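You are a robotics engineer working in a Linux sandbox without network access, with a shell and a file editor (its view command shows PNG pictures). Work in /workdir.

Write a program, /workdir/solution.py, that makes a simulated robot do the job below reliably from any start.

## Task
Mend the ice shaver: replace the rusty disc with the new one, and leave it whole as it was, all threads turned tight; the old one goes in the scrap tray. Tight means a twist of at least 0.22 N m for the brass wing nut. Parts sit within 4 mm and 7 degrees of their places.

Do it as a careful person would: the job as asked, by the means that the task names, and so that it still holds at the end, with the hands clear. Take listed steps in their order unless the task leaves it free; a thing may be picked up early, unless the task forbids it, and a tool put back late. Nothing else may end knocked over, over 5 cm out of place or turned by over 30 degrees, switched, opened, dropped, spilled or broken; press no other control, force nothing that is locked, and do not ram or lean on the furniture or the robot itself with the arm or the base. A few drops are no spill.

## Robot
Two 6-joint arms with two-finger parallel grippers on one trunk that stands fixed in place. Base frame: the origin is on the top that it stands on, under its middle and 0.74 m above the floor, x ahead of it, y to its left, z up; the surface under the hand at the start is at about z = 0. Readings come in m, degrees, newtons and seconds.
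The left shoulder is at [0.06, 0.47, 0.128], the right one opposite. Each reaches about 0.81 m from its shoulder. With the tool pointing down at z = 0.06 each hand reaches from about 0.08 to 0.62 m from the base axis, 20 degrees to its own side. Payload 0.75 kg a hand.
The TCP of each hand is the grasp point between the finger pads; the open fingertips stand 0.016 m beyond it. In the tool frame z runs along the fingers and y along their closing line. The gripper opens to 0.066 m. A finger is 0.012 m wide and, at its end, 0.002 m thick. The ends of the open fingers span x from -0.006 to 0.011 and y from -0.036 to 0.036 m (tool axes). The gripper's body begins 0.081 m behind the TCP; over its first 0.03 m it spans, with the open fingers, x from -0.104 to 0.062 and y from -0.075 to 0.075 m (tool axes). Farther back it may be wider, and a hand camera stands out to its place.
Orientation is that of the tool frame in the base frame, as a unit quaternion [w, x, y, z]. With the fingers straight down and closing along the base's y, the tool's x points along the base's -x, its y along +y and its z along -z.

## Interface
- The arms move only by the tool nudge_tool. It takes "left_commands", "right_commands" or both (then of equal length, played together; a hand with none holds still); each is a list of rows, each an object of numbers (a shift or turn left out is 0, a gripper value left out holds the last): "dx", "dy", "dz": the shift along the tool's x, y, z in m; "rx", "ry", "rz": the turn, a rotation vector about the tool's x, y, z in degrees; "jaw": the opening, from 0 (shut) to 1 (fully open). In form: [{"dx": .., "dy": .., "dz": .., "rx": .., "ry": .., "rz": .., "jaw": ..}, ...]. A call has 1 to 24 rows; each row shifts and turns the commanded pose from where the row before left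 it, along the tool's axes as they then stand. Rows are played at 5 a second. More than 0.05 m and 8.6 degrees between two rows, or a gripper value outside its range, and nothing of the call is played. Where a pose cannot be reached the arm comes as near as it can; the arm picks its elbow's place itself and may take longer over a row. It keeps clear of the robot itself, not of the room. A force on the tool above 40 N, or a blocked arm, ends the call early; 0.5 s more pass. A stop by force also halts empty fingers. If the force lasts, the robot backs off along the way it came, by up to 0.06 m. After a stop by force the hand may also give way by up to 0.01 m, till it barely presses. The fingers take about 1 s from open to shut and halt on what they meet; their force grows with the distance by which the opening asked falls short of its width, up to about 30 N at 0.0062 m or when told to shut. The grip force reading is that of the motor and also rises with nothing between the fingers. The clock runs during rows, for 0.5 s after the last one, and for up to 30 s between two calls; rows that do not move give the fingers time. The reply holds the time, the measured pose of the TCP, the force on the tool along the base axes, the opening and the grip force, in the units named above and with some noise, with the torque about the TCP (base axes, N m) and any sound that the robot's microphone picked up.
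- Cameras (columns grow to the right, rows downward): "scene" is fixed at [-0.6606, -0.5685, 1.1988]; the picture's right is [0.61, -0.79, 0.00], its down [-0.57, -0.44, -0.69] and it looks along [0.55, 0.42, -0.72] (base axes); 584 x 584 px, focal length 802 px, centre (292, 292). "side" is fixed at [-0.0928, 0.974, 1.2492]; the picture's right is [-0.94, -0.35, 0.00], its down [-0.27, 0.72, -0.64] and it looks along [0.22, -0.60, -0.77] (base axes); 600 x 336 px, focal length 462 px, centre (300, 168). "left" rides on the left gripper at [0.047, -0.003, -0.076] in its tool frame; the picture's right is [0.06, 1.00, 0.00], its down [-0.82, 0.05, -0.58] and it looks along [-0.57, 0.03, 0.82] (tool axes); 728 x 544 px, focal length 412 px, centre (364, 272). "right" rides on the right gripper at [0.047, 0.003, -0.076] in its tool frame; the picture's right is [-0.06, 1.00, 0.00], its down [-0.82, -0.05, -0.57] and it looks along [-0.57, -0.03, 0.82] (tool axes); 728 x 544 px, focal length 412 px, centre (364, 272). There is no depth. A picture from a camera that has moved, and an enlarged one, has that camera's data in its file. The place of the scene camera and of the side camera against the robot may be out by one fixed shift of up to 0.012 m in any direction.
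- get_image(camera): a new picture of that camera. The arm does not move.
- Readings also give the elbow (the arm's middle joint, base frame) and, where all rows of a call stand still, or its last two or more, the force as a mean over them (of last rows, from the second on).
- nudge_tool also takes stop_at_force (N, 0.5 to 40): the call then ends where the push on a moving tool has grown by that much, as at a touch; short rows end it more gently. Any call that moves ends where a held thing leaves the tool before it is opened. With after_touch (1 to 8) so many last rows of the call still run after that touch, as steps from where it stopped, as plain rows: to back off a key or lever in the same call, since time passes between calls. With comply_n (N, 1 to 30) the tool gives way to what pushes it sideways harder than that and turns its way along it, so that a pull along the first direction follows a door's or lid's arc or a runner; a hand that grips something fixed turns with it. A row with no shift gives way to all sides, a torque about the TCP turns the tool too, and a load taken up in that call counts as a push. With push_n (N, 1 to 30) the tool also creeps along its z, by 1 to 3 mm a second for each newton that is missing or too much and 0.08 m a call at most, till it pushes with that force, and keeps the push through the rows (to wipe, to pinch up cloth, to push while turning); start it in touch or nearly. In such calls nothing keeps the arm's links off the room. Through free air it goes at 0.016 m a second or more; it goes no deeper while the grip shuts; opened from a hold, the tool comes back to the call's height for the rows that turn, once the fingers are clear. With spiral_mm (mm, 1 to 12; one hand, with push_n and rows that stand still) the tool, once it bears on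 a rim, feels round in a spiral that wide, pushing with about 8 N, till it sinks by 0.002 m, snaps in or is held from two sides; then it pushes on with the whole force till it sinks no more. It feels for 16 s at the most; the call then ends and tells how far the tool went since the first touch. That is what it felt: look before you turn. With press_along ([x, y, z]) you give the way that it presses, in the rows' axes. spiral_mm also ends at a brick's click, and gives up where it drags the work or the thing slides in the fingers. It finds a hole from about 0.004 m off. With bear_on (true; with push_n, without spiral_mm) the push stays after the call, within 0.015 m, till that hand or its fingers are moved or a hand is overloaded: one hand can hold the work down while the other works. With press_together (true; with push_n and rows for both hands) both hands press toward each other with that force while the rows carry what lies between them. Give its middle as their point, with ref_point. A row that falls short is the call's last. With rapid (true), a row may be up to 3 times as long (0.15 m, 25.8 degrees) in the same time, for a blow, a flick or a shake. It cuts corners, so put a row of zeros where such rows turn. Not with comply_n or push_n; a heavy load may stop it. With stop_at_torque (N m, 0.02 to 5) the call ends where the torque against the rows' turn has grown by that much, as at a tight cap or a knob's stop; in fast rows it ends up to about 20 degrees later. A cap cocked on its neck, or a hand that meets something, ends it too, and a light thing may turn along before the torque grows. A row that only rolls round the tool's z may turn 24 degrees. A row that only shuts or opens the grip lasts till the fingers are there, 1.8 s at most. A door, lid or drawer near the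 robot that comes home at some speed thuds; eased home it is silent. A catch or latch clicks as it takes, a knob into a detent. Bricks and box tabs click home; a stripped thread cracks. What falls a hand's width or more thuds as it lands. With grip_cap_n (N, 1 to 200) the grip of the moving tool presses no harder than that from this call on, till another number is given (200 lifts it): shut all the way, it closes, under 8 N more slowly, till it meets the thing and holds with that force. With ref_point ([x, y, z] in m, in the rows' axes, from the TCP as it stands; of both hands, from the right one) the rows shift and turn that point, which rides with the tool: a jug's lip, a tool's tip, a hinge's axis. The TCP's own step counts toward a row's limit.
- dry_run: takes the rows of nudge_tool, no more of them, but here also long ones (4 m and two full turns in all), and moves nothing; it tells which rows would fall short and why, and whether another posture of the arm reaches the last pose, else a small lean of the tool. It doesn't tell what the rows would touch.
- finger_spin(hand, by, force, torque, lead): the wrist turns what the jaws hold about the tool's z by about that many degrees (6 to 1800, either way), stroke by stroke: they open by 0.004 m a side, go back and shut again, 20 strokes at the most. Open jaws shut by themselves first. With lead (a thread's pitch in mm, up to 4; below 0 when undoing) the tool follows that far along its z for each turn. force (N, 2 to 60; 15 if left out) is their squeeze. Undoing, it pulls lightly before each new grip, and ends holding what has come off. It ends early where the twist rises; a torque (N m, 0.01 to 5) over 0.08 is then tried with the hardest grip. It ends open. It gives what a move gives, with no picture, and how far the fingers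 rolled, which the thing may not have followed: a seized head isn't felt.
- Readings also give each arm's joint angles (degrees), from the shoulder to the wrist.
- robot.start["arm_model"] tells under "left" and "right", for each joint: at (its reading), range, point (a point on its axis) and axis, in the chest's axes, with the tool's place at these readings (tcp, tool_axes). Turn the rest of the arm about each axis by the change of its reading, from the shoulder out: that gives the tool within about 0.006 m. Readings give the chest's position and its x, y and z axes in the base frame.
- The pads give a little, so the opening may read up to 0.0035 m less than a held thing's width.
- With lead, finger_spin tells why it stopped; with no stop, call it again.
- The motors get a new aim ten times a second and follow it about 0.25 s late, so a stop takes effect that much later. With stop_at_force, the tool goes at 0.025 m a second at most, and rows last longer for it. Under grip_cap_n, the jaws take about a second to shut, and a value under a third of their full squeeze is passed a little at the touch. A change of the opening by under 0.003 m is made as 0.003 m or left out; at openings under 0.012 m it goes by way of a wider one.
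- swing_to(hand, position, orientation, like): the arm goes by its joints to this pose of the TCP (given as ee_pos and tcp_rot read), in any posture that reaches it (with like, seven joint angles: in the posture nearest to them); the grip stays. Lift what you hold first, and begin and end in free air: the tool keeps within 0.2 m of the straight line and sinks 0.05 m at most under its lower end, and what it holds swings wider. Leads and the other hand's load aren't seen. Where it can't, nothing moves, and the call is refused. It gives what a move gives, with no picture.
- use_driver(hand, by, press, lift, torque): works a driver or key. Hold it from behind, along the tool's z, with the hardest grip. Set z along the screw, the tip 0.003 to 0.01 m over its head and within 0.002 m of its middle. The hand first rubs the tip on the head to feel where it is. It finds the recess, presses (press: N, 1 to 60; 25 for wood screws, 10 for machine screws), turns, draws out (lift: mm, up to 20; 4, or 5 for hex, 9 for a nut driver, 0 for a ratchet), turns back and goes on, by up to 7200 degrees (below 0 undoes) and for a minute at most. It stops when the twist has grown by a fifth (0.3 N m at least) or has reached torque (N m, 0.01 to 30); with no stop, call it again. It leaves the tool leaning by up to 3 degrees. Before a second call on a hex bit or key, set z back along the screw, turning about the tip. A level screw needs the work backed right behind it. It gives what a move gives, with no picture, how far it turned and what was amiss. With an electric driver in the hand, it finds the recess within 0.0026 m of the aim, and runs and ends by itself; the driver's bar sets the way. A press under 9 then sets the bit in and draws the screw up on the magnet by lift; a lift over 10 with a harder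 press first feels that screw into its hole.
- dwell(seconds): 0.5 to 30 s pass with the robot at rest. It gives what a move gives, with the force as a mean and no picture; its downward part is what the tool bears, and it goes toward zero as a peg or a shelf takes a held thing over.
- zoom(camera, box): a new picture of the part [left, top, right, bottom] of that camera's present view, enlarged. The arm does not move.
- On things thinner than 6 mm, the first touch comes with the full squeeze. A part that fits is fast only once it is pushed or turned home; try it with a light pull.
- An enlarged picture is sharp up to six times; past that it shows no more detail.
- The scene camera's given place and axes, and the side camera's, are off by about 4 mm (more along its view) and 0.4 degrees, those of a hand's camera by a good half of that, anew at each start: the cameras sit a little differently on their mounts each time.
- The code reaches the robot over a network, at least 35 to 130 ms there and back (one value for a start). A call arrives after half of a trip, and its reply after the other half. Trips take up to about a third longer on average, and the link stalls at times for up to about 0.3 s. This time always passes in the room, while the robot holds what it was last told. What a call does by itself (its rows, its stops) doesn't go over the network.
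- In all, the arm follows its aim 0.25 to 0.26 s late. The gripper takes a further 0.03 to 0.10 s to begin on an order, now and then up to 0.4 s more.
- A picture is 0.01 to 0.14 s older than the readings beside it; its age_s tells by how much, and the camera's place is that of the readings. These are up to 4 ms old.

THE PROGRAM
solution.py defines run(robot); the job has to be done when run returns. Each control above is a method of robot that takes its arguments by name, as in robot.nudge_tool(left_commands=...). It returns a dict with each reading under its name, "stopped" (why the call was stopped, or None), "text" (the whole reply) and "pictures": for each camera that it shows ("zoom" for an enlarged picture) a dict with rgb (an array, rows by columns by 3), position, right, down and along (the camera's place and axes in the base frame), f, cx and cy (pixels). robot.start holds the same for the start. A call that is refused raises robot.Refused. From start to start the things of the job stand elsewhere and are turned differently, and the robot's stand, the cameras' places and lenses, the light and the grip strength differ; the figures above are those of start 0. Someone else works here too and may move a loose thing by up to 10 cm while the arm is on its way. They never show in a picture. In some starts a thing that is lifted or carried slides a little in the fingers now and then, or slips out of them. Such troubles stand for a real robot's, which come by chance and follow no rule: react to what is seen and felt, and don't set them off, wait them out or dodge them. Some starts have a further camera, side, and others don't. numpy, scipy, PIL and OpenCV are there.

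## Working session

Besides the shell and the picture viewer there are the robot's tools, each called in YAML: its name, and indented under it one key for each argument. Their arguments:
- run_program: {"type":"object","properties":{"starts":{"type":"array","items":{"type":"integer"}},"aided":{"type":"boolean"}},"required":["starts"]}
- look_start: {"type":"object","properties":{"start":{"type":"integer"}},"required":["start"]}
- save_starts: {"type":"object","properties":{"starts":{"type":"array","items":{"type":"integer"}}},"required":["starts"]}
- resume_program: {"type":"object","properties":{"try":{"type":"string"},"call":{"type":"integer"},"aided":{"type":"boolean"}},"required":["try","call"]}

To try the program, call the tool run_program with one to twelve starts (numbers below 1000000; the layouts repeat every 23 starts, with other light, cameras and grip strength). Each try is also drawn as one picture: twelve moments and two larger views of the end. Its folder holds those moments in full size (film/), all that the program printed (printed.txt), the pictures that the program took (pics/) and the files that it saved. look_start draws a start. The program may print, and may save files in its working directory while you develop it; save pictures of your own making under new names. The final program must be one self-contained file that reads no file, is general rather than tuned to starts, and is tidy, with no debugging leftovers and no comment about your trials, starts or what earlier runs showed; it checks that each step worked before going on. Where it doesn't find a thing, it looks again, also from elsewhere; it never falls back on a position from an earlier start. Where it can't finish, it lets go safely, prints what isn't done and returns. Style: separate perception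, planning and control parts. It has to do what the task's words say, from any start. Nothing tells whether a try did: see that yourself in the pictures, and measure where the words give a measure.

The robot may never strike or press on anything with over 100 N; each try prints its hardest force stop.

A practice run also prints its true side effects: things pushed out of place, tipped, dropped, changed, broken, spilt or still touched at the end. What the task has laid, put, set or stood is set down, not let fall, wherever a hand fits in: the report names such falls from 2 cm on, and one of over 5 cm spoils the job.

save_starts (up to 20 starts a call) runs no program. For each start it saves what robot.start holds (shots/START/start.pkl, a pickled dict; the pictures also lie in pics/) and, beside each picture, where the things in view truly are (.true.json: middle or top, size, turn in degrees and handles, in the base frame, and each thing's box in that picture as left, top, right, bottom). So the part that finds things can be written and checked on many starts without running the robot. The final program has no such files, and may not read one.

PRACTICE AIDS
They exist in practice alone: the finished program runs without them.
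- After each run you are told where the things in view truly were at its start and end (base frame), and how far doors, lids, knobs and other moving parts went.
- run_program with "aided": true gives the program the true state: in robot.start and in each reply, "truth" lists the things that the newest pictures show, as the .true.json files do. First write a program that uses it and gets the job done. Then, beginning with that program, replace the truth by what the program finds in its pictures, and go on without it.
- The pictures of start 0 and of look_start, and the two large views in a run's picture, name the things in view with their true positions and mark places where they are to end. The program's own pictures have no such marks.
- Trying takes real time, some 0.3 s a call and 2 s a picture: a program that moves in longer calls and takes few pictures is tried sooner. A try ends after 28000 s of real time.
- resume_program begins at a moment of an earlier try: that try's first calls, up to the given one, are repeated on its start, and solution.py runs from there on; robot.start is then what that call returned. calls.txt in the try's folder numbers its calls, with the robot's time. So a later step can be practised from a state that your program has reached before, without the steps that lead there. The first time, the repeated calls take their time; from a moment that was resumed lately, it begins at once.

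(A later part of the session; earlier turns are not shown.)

```bash
cd /workdir; cat src/70_worker.py
```

```text
class Worker:
    """The handling of parts: each skill looks before it acts, and checks what it did."""

    MARGIN = 5.5 * MM  # a part is lined up this far above what it has to meet
    FEELERS = np.array([(0, 0, 0), (0, 0, 0), (0, 1, 0), (0, -1, 0), (1, 0, 0), (-1, 0, 0)]) * 0.8 * MM

    def __init__(self, bench, eyes, planner):
        self.bench, self.eyes, self.planner = bench, eyes, planner

    def travel(self, arm, goal):
        if norm((goal - arm.tool)[:2, 3]) > 0.1:
            arm.anchor = np.eye(4)
        for stop in self.planner.stops(arm, goal):
            for leg in self.planner.route(arm, stop):
                arm.follow(leg)
        if arm.load and arm.empty:
            raise Failure(f"the {arm.load.name} has slipped out")

    def visits(self, arm, goals):
        """Pause at each of the poses to which there is a clear way."""
        for goal in goals:
            try:
                self.travel(arm, goal)
            except NoWay:
                continue
            yield

    def tour(self, arm, posts=None):
        """Pause where the hand is, and then at the given poses or else the lookouts."""
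        yield
        yield from self.visits(arm, posts or self.planner.lookouts(arm))

    def leads(self, arm, name):
        """Pause each time the bench has a likely place for a thing; keep the first if none proves right."""
        known = [self.bench.pose(name)] if name in self.bench.bodies else []
        tried = []
        if known:
            yield
        areas = [(position(frame), 0.15) for frame in known] + [(arm.foot / 2, 0.65)]
        for stop, _ in enumerate(self.tour(arm, self.planner.search_posts(arm))):
            pictures = [arm.picture()] + ([] if stop % 4 else self.eyes.other_views(arm))
            for (centre, reach), picture in product(areas, pictures):
                frame = self.eyes.spot(picture, name, centre, reach)
                if frame is None or not self.bench.table()[cells(position(frame))]:
                    continue
                if all(norm(position(frame) - place) > 0.02 for place in tried):
                    tried.append(position(frame))
                    self.bench.put(name, frame)
                    self.bench.unsure.add(name)
                    yield
                    self.bench.bodies.pop(name)
                    for frame in known:
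                        self.bench.put(name, frame)

    def find(self, arm, name, views, good=lambda: True):
        """Measure a thing on the table from one of the poses that views() gives; search if it is not there."""
        for _ in self.leads(arm, name):
            for _ in islice(self.visits(arm, views()), 3):
                if self.eyes.locate(arm, name) and good():
                    return
            if name not in self.bench.unsure:
                raise NoWay(f"the {arm.side} hand cannot get at the {name}")
        raise NoWay(f"the {arm.side} hand does not find the {name}")

    def look(self, arm, name):
        """Measure a part that is at rest; one that slipped and is not in the shaver counts as lost."""
        if not self.bench.in_shaver(name):
            if not self.eyes.locate(arm, name):
                raise Failure(f"the {name} is not where it was")
            return
        try:
            self.eyes.measure(arm, name)
        except Failure:
            if name in self.bench.unsure:
                del self.bench.bodies[name]
            raise
        self.bench.unsure.discard(name)

    def hover(self, arm, name):
        """Find a part on the table, and look at it until there is a grip for it."""
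        def has_grip():
            with suppress(NoWay):
                return self.planner.grip_for(arm, name)

        self.find(arm, name, partial(self.planner.views_of, arm, name), has_grip)

    def straddle(self, arm, name):
        """Bring the open fingers round a part; returns the grip."""
        if not self.bench.in_shaver(name):
            self.hover(arm, name)
        grip = self.planner.grip_for(arm, name)
        for _ in range(4):
            arm.jaws(grip.width + SLACK)
            self.travel(arm, raised(self.bench.pose(name) @ grip.pose, CLOSE))
            self.look(arm, name)
            grip = self.planner.grip_for(arm, name, grip)
            goal = self.bench.pose(name) @ grip.pose
            miss = difference(raised(goal, CLOSE), arm.tool)
            if norm(miss[:2]) < 0.01 and norm(miss[3:]) < 12:
                arm.settle(raised(goal, CLOSE - 4 * MM), across=1.2 * MM, along=2 * MM)
                if not arm.feel_to(raised(goal, 2 * MM), 8 * MM):
                    raise Failure(f"the fingers met something at the {name}")
                arm.settle(goal)
                return grip
        raise Failure(f"the {name} does not stay in its place")

    @staticmethod
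    def close_on(arm, name, grip):
        arm.jaws(0)
        if arm.empty or abs(arm.width - grip.width) > 4 * MM:
            raise Failure(f"the fingers did not close on the {name} as they should")

    def lift(self, arm, name):
        """Lift the gripped part clear, and see how it lies in the fingers."""
        in_shaver = self.bench.in_shaver(name)
        arm.take(name, self.bench.bodies.pop(name).pose)
        if in_shaver:
            rise = height_of(PARTS[name].home) + PARTS[name].entry + 0.012 - height_of(arm.carried)
            try:
                arm.move(raised(arm.tool, rise), step=3 * MM)
            except Stopped:
                if not arm.empty:
                    self.release(arm)
                raise
            self.eyes.measure(arm, name)
        else:
            arm.move(raised(arm.tool, 0.05), step=0.012)
            if not self.eyes.check_load(arm):
                raise Failure(f"the {name} is not seen in the fingers")

    def pick(self, arm, name):
        """Get a new grip on a part, wherever it is; returns that grip."""
        if arm.load:
            self.park(arm)
        grip = self.straddle(arm, name)
        self.close_on(arm, name, grip)
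        self.lift(arm, name)
        return grip

    def fetch(self, arm, name):
        """Get a grip with which a part can be fitted; stand it up or lay it elsewhere first if need be."""
        for _ in range(4):
            grip = self.pick(arm, name)
            if any(grip is proper for proper in PARTS[name].grips):
                return
        raise Failure(f"no proper grip on the {name}")

    def release(self, arm):
        """Let go of a part that has come to rest, and draw the hand up."""
        self.bench.put(arm.load.name, arm.carried)
        arm.load = None
        arm.jaws(arm.width + SLACK)
        arm.move(raised(arm.tool, 0.045), step=0.009)

    def lay_down(self, arm, place, doubt=0.0):
        """Lower the held part, which may hang lower than is thought by doubt, till it touches down; let go."""
        name = arm.load.name

        def tool(height):
            return raised(place, height) @ inverse(arm.load.pose)

        arm.move(tool(0.012 + doubt), step=0.012)
        arm.settle(tool(0.008 + doubt), across=2 * MM, along=2 * MM)
        touched = not arm.feel_to(tool(-0.016), 2.5 * MM)
        if not touched or height_of(arm.carried) > height_of(place) + 5 * MM + doubt:
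            raise Failure(f"the {name} did not touch down where it should")
        self.release(arm)
        if not self.eyes.locate(arm, name):
            self.hover(arm, name)

    def park(self, arm, taker=None):
        """Lay the held part on a free spot of the table, within reach of the hand that will take it next."""
        for _ in self.tour(arm):
            doubt = 0.0 if self.eyes.check_load(arm) else 0.05
            place = self.planner.parking(arm, taker or arm)
            if place is not None:
                self.planner.shunned.append(position(place))
                self.travel(arm, raised(place, 0.05 + doubt) @ inverse(arm.load.pose))
                doubt = 0.0 if self.eyes.check_load(arm) else 0.04
                if self.planner.still_free(arm.load.name, place):
                    self.lay_down(arm, place, doubt)
                    self.planner.shunned.pop()
                    return
        raise Failure(f"no room on the table for the {arm.load.name}")

    def line_up(self, arm, tool):
        """Bring the held part exactly to the pose of the tool that tool() gives for its grip."""
        name = arm.load.name
        arm.settle(tool())
        self.eyes.measure(arm, name)
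        offset, tilt = norm(arm.load.pose[:2, 3]), 180 - tilt_of(arm.load.pose)
        if tilt > 12 or name in NUTS and (offset > 1.8 * MM or tilt > 4):
            raise Failure(f"the {name} lies askew in the fingers")
        arm.settle(tool(), across=0.4 * MM)

    def lower_in(self, arm, seat, top, bottom):
        """Line the held part up at one height over a seat, and ease it down to another."""
        name = arm.load.name

        def tool(height, feeler):
            return shifted(raised(seat, height), feeler) @ inverse(arm.load.pose)

        for feeler in self.FEELERS:
            self.line_up(arm, partial(tool, top, feeler))
            arm.feel_to(tool(bottom or -8 * MM, feeler), 2 * MM)
            arm.relax()
            height = height_of(self.eyes.measure(arm, name)) - height_of(seat)
            if height < bottom + (3 * MM if bottom else 1.5 * MM):
                return
            arm.move(raised(arm.tool, top - height), step=5 * MM, free=False)
        raise Failure(f"the {name} does not go in")

    def insert(self, arm):
        """Put the held part in its place in the shaver."""
        name = arm.load.name
        part, seat = PARTS[name], self.planner.seat_for(arm)
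        self.travel(arm, raised(seat, part.entry + 0.02) @ inverse(arm.load.pose))
        self.eyes.measure(arm, name)
        if part.mate:
            self.lower_in(arm, self.planner.meeting(name, seat), part.entry + self.MARGIN, part.gate)
        self.lower_in(arm, seat, part.gate or part.entry + self.MARGIN, 0)
        self.release(arm)
        self.eyes.measure(arm, name)

    def back_off(self, arm):
        """Stop pushing, take note of a part that has slipped out, and draw the hand up."""
        arm.relax()
        if arm.load and arm.empty:
            name, frame = arm.load.name, arm.carried
            arm.load = None
            self.bench.put(name, PARTS[name].home if over_shaver(frame) else self.bench.resting(name, frame))
            self.bench.unsure.add(name)
        if arm.shut and not arm.load:
            arm.jaws(arm.width + SLACK)
        if height_of(arm.tool) < (0.25 if over_shaver(arm.tool) else 0.09):
            arm.feel_to(raised(arm.tool, 0.04), 0.01)

    def let_go(self, arm):
        """As a last resort, lower the held part onto whatever is under it."""
        arm.feel_to(raised(arm.tool, -height_of(arm.tool)), 3 * MM)
        self.release(arm)


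class NutDriver:
    """Turns the wing nuts, half a turn at a stroke."""

    UNDO, DO_UP = 1, -1
    PLAY = 22  # a nut lags by this much, until its wings bear on the fingers
    SPREAD = 0.053  # the fingers open this far to pass the wings
    PAD = 2.5 * MM  # the middle of the pads lies this far off the axis of the wrist
    SNUG, TIGHT = 0.13, 0.37  # N m; well above the 0.22 asked for, as the reading is rough

    def __init__(self, worker, arm):
        self.worker, self.arm = worker, arm
        self.bench, self.eyes = worker.bench, worker.eyes

    @property
    def heading(self):
        """The hand's heading, without a jump near the strokes."""
        return np.mean(STROKE) + wrap(heading_of(self.arm.tool) - np.mean(STROKE))

    def rise(self, name):
        """How far a nut stands above its seat."""
        return height_of(self.bench.pose(name)) - height_of(PARTS[name].home)

    @staticmethod
    def on_stud(name, rise, heading):
        """The pose of the tool on a nut."""
        return raised(PARTS[name].home, rise) @ pose(yaw=heading - HEADING) @ PARTS[name].grips[0].pose

    def close_on(self, name):
        self.worker.close_on(self.arm, name, PARTS[name].grips[0])

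    def turn(self, name, angle, **options):
        """Turn the gripped nut, and keep track of where that takes it."""
        start = self.heading
        try:
            self.arm.roll(angle, **options)
        finally:
            rise = max(0.0, self.rise(name) + PITCH * (self.heading - start) / 360)
            yaw = self.heading - HEADING - np.sign(angle) * self.PLAY
            self.bench.put(name, raised(PARTS[name].home, rise) @ pose(yaw=yaw))

    def wind_back(self, name, way, look, slack=3, offset=0.0):
        """Open the fingers and bring them to where a stroke begins, with some slack before the wings bear."""
        arm = self.arm

        def start(near):
            return near + wrap(yaw_of(self.bench.pose(name)) + HEADING + way * (self.PLAY - slack) - near, 180)

        arm.jaws(self.SPREAD)
        arm.roll(start(np.mean(STROKE) - 30 * way) - self.heading)
        if look:
            self.eyes.measure(arm, name)
        arm.settle(self.on_stud(name, self.rise(name), start(self.heading)) @ pose((-offset, 0, 0)))

    def yields(self):
        """Whether the gripped nut follows a light pull."""
        arm = self.arm
        arm.relax()
        start = arm.tool
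        for pull in np.arange(2, 11, 1.5) * MM:
            arm.move(raised(start, pull), free=False)
            if arm.support < -11:
                return False
            if height_of(arm.tool) > height_of(start) + 2 * MM:
                return True
        return False

    def unscrew(self, name):
        """Take a nut off its stud; it stays in the fingers."""
        self.worker.straddle(self.arm, name)
        for stroke in range(24):
            self.close_on(name)
            self.turn(name, STROKE[1] - self.heading)
            held = inverse(self.arm.tool) @ self.bench.pose(name)
            if self.rise(name) > PARTS[name].entry - 1.5 * MM and self.yields():
                self.bench.put(name, self.arm.tool @ held)
                return self.worker.lift(self.arm, name)
            self.wind_back(name, self.UNDO, look=stroke % 4 == 0)
        raise Failure(f"the {name} does not come off")

    def start_thread(self):
        """Set the held nut on its stud and turn it until the thread has caught."""
        arm, name = self.arm, self.arm.load.name
        entry = PARTS[name].entry

        def tool(rise, feeler):
            upright = self.on_stud(name, rise, STROKE[1])
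            return shifted(upright, position(raised(PARTS[name].home, rise) - upright @ arm.load.pose) + feeler)

        self.worker.travel(arm, tool(entry + 0.02, 0))
        self.eyes.measure(arm, name)
        for feeler in self.worker.FEELERS:
            self.worker.line_up(arm, partial(tool, entry + self.worker.MARGIN, feeler))
            arm.feel_to(tool(entry - 0.01, feeler), 1.5 * MM)
            arm.roll(STROKE[0] - STROKE[1], stop_at_torque=0.2)
            frame = arm.carried
            if not self.yields():
                self.bench.put(name, frame)
                arm.load = None
                return
            arm.move(raised(arm.tool, 6 * MM))
            arm.roll(STROKE[1] - STROKE[0])
        raise Failure(f"the thread of the {name} does not catch")

    def fast_stroke(self, name):
        """One stroke while the nut runs free; False if it met resistance."""
        self.close_on(name)
        try:
            self.turn(name, STROKE[0] - self.heading, stop_at_torque=0.2)
        except Stopped:
            return False
        return True

    def slow_stroke(self, name, end, wanted):
        """Turn in small steps, to a heading at the most; True once the twist is the wanted one."""
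        arm = self.arm
        arm.roll(6)
        arm.roll(-6)
        idle = arm.steady_twist()
        self.close_on(name)
        start = position(arm.tool)
        while self.heading > end and norm(position(arm.tool) - start) < 3 * MM:
            self.turn(name, -4 if arm.twist - idle > 0.08 else -9)
            if arm.twist - idle > wanted and arm.steady_twist() - idle > wanted:
                return True
        return False

    def run_down(self, name):
        """With the fingers round a nut on its stud, turn it until it is snug."""
        free = True
        for stroke in range(24):
            self.wind_back(name, self.DO_UP, look=stroke % 4 == 0 or self.rise(name) < 1.5 * PITCH)
            if free and self.rise(name) > 0.9 * PITCH:
                free = self.fast_stroke(name)
            elif self.slow_stroke(name, STROKE[0], self.SNUG):
                return
        raise Failure(f"the {name} does not run down")

    def tighten(self, name):
        """Turn a snug nut tight, with its body in the middle of the pads, and let go."""
        arm = self.arm
        for share in (1, 1, 0.9, 0.8, 0.75):
            self.wind_back(name, self.DO_UP, look=True, slack=10, offset=self.PAD)
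            if self.slow_stroke(name, self.heading - 55, share * self.TIGHT):
                arm.take(name, self.bench.bodies.pop(name).pose)
                self.worker.release(arm)
                return self.eyes.measure(arm, name)
        raise Failure(f"the {name} does not get tight")
```

```bash
cd /workdir; cat src/60_arm.py src/80_job.py
```

```text
# =============================================================================
# Control
# =============================================================================

ROW = ("dx", "dy", "dz", "rx", "ry", "rz")


class Link:
    """Passes calls on to the robot, and each new reading to both arms."""

    def __init__(self, robot):
        self.robot, self.start = robot, robot.start
        self.arms = [Arm(self, side) for side in ("left", "right")]

    def nudge(self, side, rows, **options):
        """Play rows; returns why they were stopped, or None."""
        try:
            reply = self.robot.nudge_tool(**{f"{side}_commands": rows}, **options)
        except self.robot.Refused as refusal:
            raise Failure(f"a move was refused: {refusal}") from refusal
        for arm in self.arms:
            arm.read(reply)
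        return reply["stopped"] or ("out of reach" if "out of reach" in reply["text"] else None)

    def picture(self, camera, box=None):
        if box is None:
            return self.robot.get_image(camera=camera)["pictures"][camera]
        return self.robot.zoom(camera=camera, box=[float(value) for value in box])["pictures"]["zoom"]


class Stopped(Failure):
    """The robot ended a move early."""


class Arm:
    """Moves one hand to true poses, making up for the joints' sag and friction.

    A joint stays put until its command leaves a dead band.  The arm keeps track of
    the middle and the half width of each band, and commands to its edge to move.
    """

    def __init__(self, link, side):
        self.link, self.side = link, side
        self.chain = Chain(link.start["arm_model"][side], np.array(link.start["chest position"]))
        self.read(link.start)
        self.aim = self.joints
        mount = inverse(self.chain.tool(self.joints)) @ Picture(link.start["pictures"][side]).camera
        self.calibration = Calibration(self.chain, mount)
        self.anchor = np.eye(4)  # what the last sighting adds to the calibration, near where it was made
        self.middle, self.trend = np.zeros(6), np.zeros(6)
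        self.band = np.array([0.16, 0.55, 0.36, 0.13, 0.2, 0.15])
        self.load, self.shut = None, False

    def read(self, reply):
        """Take in a reply; the pose that it gives sharpens its rounded joint angles."""
        w, x, y, z = reply[f"{self.side}_tcp_rot"]
        reading = pose(reply[f"{self.side}_ee_pos"], Rotation.from_quat([x, y, z, w]).as_matrix())
        joints = np.array(reply[f"{self.side}_joint angles"])[Chain.JOINTS]
        tool, points, axes = self.chain.links(joints)
        matrix = WEIGHTS[:, None] * twists(points, axes, position(tool))
        miss = WEIGHTS * difference(reading, tool)
        self.joints = joints + np.linalg.solve(matrix.T @ matrix + np.eye(6), matrix.T @ miss)
        self.width = reply[f"{self.side}_grip_width"]
        self.support = reply[f"{self.side}_force"][2]
        self.twist = -reading[:3, 2] @ reply[f"{self.side}_wrist_torque"]

    def links(self, joints):
        tool, points, axes = self.calibration.links(joints)
        return self.anchor @ tool, apply(self.anchor, points), axes @ self.anchor[:3, :3].T

    @property
    def tool(self):
        return self.anchor @ self.calibration.tool(self.joints)

    @property
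    def foot(self):
        return apply(self.calibration.stand, self.chain.points[0] * [1, 1, 0])

    @property
    def carried(self):
        """The pose of the held part."""
        return self.tool @ self.load.pose

    @property
    def empty(self):
        """Whether the jaws have shut on nothing."""
        return self.width < 0.8 * MM

    def take(self, name, frame):
        """Note where a held part is; the fingers square the spindle's flats better than a picture shows them."""
        if name == SPINDLE:
            frame = frame @ pose(yaw=wrap(heading_of(self.tool) - yaw_of(frame), 90))
        self.load = Load(name, inverse(self.tool) @ frame)

    def bodies(self):
        tool, points, _ = self.links(self.joints)
        limbs = draw_limbs([points[1], points[2], points[4], apply(tool, [0, 0, -0.14])])
        bodies = hand_bodies(tool, self.width, self.load, self.side)
        return {**bodies, (self.side, "limbs"): Body(limbs, pose()),
                (self.side, "pedestal"): Body(PEDESTAL, pose(self.foot, self.calibration.stand[:3, :3]))}

    def sighted(self, camera, spread):
        """Take in where the hand's camera was found to be."""
        self.calibration.learn(self.joints, camera, spread)
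        self.anchor = camera @ inverse(self.calibration.camera(self.joints))

    def picture(self, around=None, radius=None):
        """A picture of the hand's camera, enlarged on a ball round a point if one is given."""
        whole = Picture(self.link.start["pictures"][self.side], self.tool @ self.calibration.mount)
        if around is None:
            return Picture(self.link.picture(self.side), whole.camera)
        half = np.clip(whole.focal * radius / norm(around - whole.eye) / whole.size[1], 0.09, 0.5) * whole.size
        middle = np.clip(whole.project(around), half, whole.size - half)
        return Picture(self.link.picture(self.side, np.r_[middle - half, middle + half]), whole.camera)

    def joints_for(self, goal, near):
        return solve_joints(self.links, goal, near, self.chain.limits)

    def posture_for(self, goal):
        """The joint angles for a pose anywhere, with the elbow up and the wrist's roll inside its range."""
        x, y, _ = (position(goal) - self.foot) @ self.calibration.stand[:3, :3]
        waist = -np.degrees(np.arctan2(y, x))
        joints = np.array([waist, 0, 90, 0, 90, heading_of(inverse(self.calibration.stand) @ goal) + waist])
        joints = solve_joints(self.links, goal, joints, self.chain.limits + np.outer([-1, 1], [0, 0, 0, 0, 0, 360]))
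        return self.joints_for(goal, np.r_[joints[:5], wrap(joints[5])])

    def path_between(self, start, end, step=0.03):
        """Joint angles that move the tool along a straight line."""
        first, last = (position(self.links(joints)[0]) for joints in (start, end))
        count = int(max(norm(last - first) / step, np.abs(end - start).max() / 6.5)) + 1
        line = zip(np.linspace(first, last, count + 1)[1:-1], np.linspace(start, end, count + 1)[1:-1])
        return np.array([self.joints_for(pose(spot, self.links(joints)[0][:3, :3]), joints) for spot, joints in line] + [end])

    def send(self, rows, aims, **options):
        """Play rows that lead to the given commands of the joints."""
        for first in range(0, len(rows), 24):
            stopped = self.link.nudge(self.side, rows[first:first + 24], **options)
            if stopped:
                self.aim, self.middle = self.joints, np.zeros(6)
                raise Stopped(stopped)
            self.aim = aims[:first + 24][-1]

    def play(self, aims, jaw=None):
        """Command a series of joint angles, in rows that the robot accepts, and then perhaps the jaws."""
        series = [self.aim]
        for aim in aims:
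            step = difference(self.chain.tool(aim), self.chain.tool(series[-1]))
            count = int(max(norm(step[:3]) / 0.04, norm(step[3:]) / 7.5)) + 1
            series += list(np.linspace(series[-1], aim, count + 1)[1:])
        poses = [self.chain.tool(joints) for joints in series]
        steps = [inverse(before) @ after for before, after in zip(poses, poses[1:])]
        rows = [dict(zip(ROW, [*position(step).tolist(), *turn_vector(step[:3, :3]).tolist()])) for step in steps]
        self.send(rows + ([] if jaw is None else [{"jaw": jaw}]), series[1:])

    def follow(self, path, free=True):
        """Go along a path of joint angles; in free air, learn from where the joints come to rest."""
        before = self.joints
        steps = np.diff(np.vstack([before, path]), axis=0)
        trends = np.sign(steps) * (np.abs(steps) * len(path) > 0.05)
        aims = list(path + self.middle + trends * self.band)
        if len(path) > 1:
            aims.insert(0, before + self.middle + trends[0] * self.band)
        self.play(aims)
        trend = trends[-1]
        if free:
            lag = np.clip(path[-1] - self.joints, -2, 2) * (trend != 0)
            if np.abs(path[-1] - before).max() > 3:
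                self.middle = self.middle + 0.85 * lag
            else:
                turned_back = trend * self.trend < 0
                self.band = np.clip(self.band + 0.2 * turned_back * trend * lag, 0.05, 1.2)
                self.middle = self.middle + np.where(turned_back, 0.35, 0.6) * lag
        self.trend = np.where(trend != 0, trend, self.trend)

    def move(self, goal, step=0.03, free=True):
        """Go straight to a pose nearby."""
        self.follow(self.path_between(self.joints, self.joints_for(goal, self.joints), step), free)

    def settle(self, goal, across=0.6 * MM, along=1.0 * MM):
        """Correct the pose until it is within the given distances across and along the vertical."""
        for _ in range(10):
            miss = difference(goal, self.tool)
            if norm(miss[:2]) < across and abs(miss[2]) < along and norm(miss[3:]) < 0.7:
                return
            lean = miss[3:] * min(1, 0.25 / (norm(miss[3:]) + 1e-9))
            self.move(motion(np.r_[0, 0, 0, -lean], position(goal)) @ goal, step=0.01)
        if norm(difference(goal, self.tool)[:3]) > 3 * MM:
            raise Failure("the hand does not come to rest where it should")

    def feel_to(self, goal, step):
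        """Go straight up or down to a pose in short steps; False where something is in the way."""
        rise = height_of(goal) - height_of(self.tool)
        count, stall = int(abs(rise) / step) + 1, 0.0
        for left in np.linspace(rise, 0, count + 1)[1:]:
            before = height_of(self.tool)
            self.move(raised(goal, -left), free=False)
            shortfall = 1 - (height_of(self.tool) - before) * count / rise
            stall = stall + shortfall * abs(rise) / count if shortfall > 0.4 else 0.0
            push = self.support if rise < 0 else -self.support - 8
            if push > 14 or stall > (3 * MM if push > 6.5 else 8 * MM):
                return False
        return True

    def roll(self, angle, **options):
        """Turn the hand about its fingers, anticlockwise as seen from above."""
        count = int(abs(angle) / 22.6) + 1
        aims = np.linspace(self.aim, self.aim + [0, 0, 0, 0, 0, angle], count + 1)[1:]
        self.send([{"rz": float(-angle / count)}] * count, aims, **options)
        self.trend[5] = np.sign(angle)

    def relax(self):
        """Stop pushing: command the middle of each dead band."""
        self.play([self.joints + self.middle])

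    def jaws(self, width):
        """Stop pushing, and open or shut the fingers."""
        self.shut = width == 0
        self.play([self.joints + self.middle], jaw=float(np.clip(width / OPENING, 0, 1)))

    def steady_twist(self):
        """The torque against a clockwise turn, as the mean of a few readings."""
        readings = [self.twist]
        for _ in range(3):
            self.send([{}], [self.aim])
            readings.append(self.twist)
        return float(np.mean(readings))


# =============================================================================
# The job
# =============================================================================

def views(*rows):
    return [pose(row[:3], down(*row[3:])) for row in rows]


# Poses from which each hand sees the shaver: x, y, z, heading and lean.
VIEWS = {"left": views((0.03, 0.13, 0.31, -80, 0), (0.10, 0.06, 0.28, -130, 0), (-0.03, 0.10, 0.29, -40, 0),
                       (0.12, 0.0, 0.27, -180, 0), (0.03, 0.17, 0.20, -100, 10), (0.0, 0.04, 0.29, -90, 0)),
         "right": views((0.16, -0.25, 0.27, 90, 0), (0.10, -0.18, 0.26, 115, 10), (0.12, -0.24, 0.15, 100, 35),
                        (0.17, -0.15, 0.16, 135, 35))}
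WATCH, = views((0.16, -0.30, 0.25, 118, 30))


class Job:
    """The steps of the job.  Each can be begun again from whatever state a failure has left."""

    TRIES = 7

    def __init__(self, robot):
        self.link, self.bench = Link(robot), Bench()
        self.left, self.right = self.link.arms
        self.eyes, self.planner = Eyes(self.link, self.bench), Planner(self.bench, self.link.arms)
        self.worker = Worker(self.bench, self.eyes, self.planner)
        self.driver = NutDriver(self.worker, self.left)

    def steps(self):
        steps = [("find the shaver", self.find_shaver), ("calibrate the hands", self.calibrate),
                 ("look over the table", self.survey)]
        steps += [(f"take off the {name}", partial(self.take_off, name)) for name in (*reversed(STACK), OLD_DISC)]
        steps += [(f"put the {OLD_DISC} in the {TRAY}", self.scrap)]
        steps += [(f"fit the {name}", partial(self.fasten if name in NUTS else self.put_on, name))
                  for name in (NEW_DISC, *STACK)]
        return steps + [("check the shaver", self.check)]

    def find_shaver(self):
        for _ in self.worker.tour(self.left):
            pictures = self.eyes.overview()
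            if self.eyes.find_shaver(pictures):
                pictures = self.eyes.overview()
                self.eyes.discover(pictures, LEAFLET, np.array([0.3, 0.2, 0]))
                self.eyes.discover(pictures, TRAY, self.right.foot)
                return
        raise Failure("the shaver is not to be found")

    def calibrate(self):
        self.worker.travel(self.right, WATCH)
        for arm in self.left, self.right:
            self.worker.travel(arm, VIEWS[arm.side][0])
            for width in (0.03, OPENING):
                arm.jaws(width)
                self.eyes.sight_fingers(arm)
            self.eyes.sight_shaver(arm)
            for _ in self.worker.visits(arm, VIEWS[arm.side][1:]):
                self.eyes.sight_shaver(arm)
            if len(arm.calibration.sightings) < 3:
                raise Failure(f"the {arm.side} hand does not see the shaver")
            self.worker.travel(arm, WATCH if arm is self.right else VIEWS[arm.side][0])

    def withdraw(self, arm):
        """Get a hand out of the other's way, leaving what it holds for that one."""
        if arm.load:
            self.worker.park(arm, taker=self.other(arm))
        self.worker.travel(arm, WATCH if arm is self.right else next(self.planner.lookouts(arm)))

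    def other(self, arm):
        return self.right if arm is self.left else self.left

    def with_help(self, skill, arm, name):
        """Use a skill on a part; where the hand cannot get at it, have the other lay it nearer for the next try."""
        try:
            skill(arm, name)
        except NoWay:
            if not arm.load and not self.bench.in_shaver(name):
                self.eyes.watcher = None
                self.withdraw(arm)
                self.worker.pick(self.other(arm), name)
            raise

    def watch(self):
        """Have the right hand's camera watch the shaver."""
        if not self.eyes.watcher:
            self.withdraw(self.right)
            self.right.jaws(OPENING)
            if self.eyes.sight_shaver(self.right):
                self.eyes.watcher = self.right

    def survey(self):
        """Find the new disc, and where the table is free."""
        self.eyes.note_ground(self.eyes.overview())
        for _ in self.worker.tour(self.left):
            picture = self.left.picture()
            for name in LEAFLET, NEW_DISC:
                self.eyes.discover([picture], name, self.left.foot)
            self.eyes.note_ground([picture])
        if NEW_DISC not in self.bench.bodies:
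            raise Failure(f"the {NEW_DISC} is not to be found")

    def take_off(self, name):
        self.watch()
        if self.bench.in_shaver(name) and name in NUTS:
            self.driver.unscrew(name)
        elif self.bench.in_shaver(name):
            self.worker.pick(self.left, name)
        elif not self.left.load:
            self.with_help(self.worker.hover, self.left, name)
        if self.left.load:
            self.worker.park(self.left, taker=self.right if name == OLD_DISC else None)

    def scrap(self):
        arm, worker, bench = self.right, self.worker, self.bench

        def binned():
            return OLD_DISC in bench.bodies and bench.in_tray(bench.pose(OLD_DISC))

        def over_tray(height):
            places = [raised(bench.resting(TRAY, bench.pose(TRAY)), height) @ pose(yaw=yaw) for yaw in (0, 180)]
            return min(places, key=lambda place: abs(arm.posture_for(place @ inverse(arm.load.pose))[5]))

        self.eyes.watcher = None
        self.withdraw(self.left)
        if not arm.load:
            worker.find(arm, TRAY, lambda: [pose(position(bench.pose(TRAY)) + [0, -0.05, 0.16], down(90))])
            if binned() and self.eyes.locate(arm, OLD_DISC) and binned():
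                return
            self.with_help(worker.pick, arm, OLD_DISC)
        worker.find(arm, TRAY, lambda: [over_tray(0.045) @ inverse(arm.load.pose)])
        self.eyes.check_load(arm)
        arm.settle(over_tray(0.035) @ inverse(arm.load.pose), across=2 * MM, along=3 * MM)
        worker.lay_down(arm, over_tray(TRAY_FLOOR))
        if not binned():
            raise Failure(f"the {OLD_DISC} does not lie in the {TRAY}")

    def seated(self, name):
        """Whether a part, as last measured, is at home in the shaver."""
        if not self.bench.in_shaver(name):
            return False
        part, frame = PARTS[name], self.bench.pose(name)
        miss = difference(frame, part.home)
        askew = name not in NUTS and abs(wrap(yaw_of(frame), min(part.period, 90))) > 6 and name != DRUM
        return norm(miss[:2]) < 3.3 * MM and abs(miss[2]) < 1.5 * MM and tilt_of(frame) < 4 and not askew

    def put_on(self, name):
        self.watch()
        self.with_help(self.worker.fetch, self.left, name)
        self.worker.insert(self.left)
        if not self.seated(name):
            raise Failure(f"the {name} does not sit right")

    def fasten(self, name):
        self.watch()
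        if self.bench.in_shaver(name):
            self.worker.straddle(self.left, name)
        else:
            self.with_help(self.worker.fetch, self.left, name)
            self.driver.start_thread()
        self.driver.run_down(name)
        self.driver.tighten(name)
        if not self.seated(name):
            self.driver.unscrew(name)
            raise Failure(f"the {name} jammed before it was down")

    def check(self):
        self.worker.travel(self.left, VIEWS["left"][0])
        self.eyes.measure(self.left, WHEEL)
        amiss = [name for name in (NEW_DISC, *STACK) if not self.seated(name)]
        if amiss:
            raise Failure(f"out of place: {', '.join(amiss)}")

    def back_off(self):
        """After a failure: stop pushing, take note of a lost part, and draw the working hands up."""
        for arm in self.link.arms:
            if arm is not self.eyes.watcher:
                self.worker.back_off(arm)

    def attempt(self, step, afresh=False):
        for _ in range(self.TRIES):
            try:
                if afresh:
                    self.back_off()
                step()
                return True
            except Failure as failure:
                print(f"    {failure}")
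                afresh = True
        return False

    def give_up(self):
        """Lay down whatever the hands hold, and draw them clear."""
        for arm in self.link.arms:
            for way in self.worker.park, self.worker.let_go:
                self.attempt(lambda: arm.load and way(arm), afresh=True)

    def do(self):
        steps = self.steps()
        for index, (title, step) in enumerate(steps):
            print(title)
            if not self.attempt(step):
                self.give_up()
                print("Not done: " + "; ".join(title for title, _ in steps[index:]))
                return
        print("Done.")


def run(robot):
    Job(robot).do()
```

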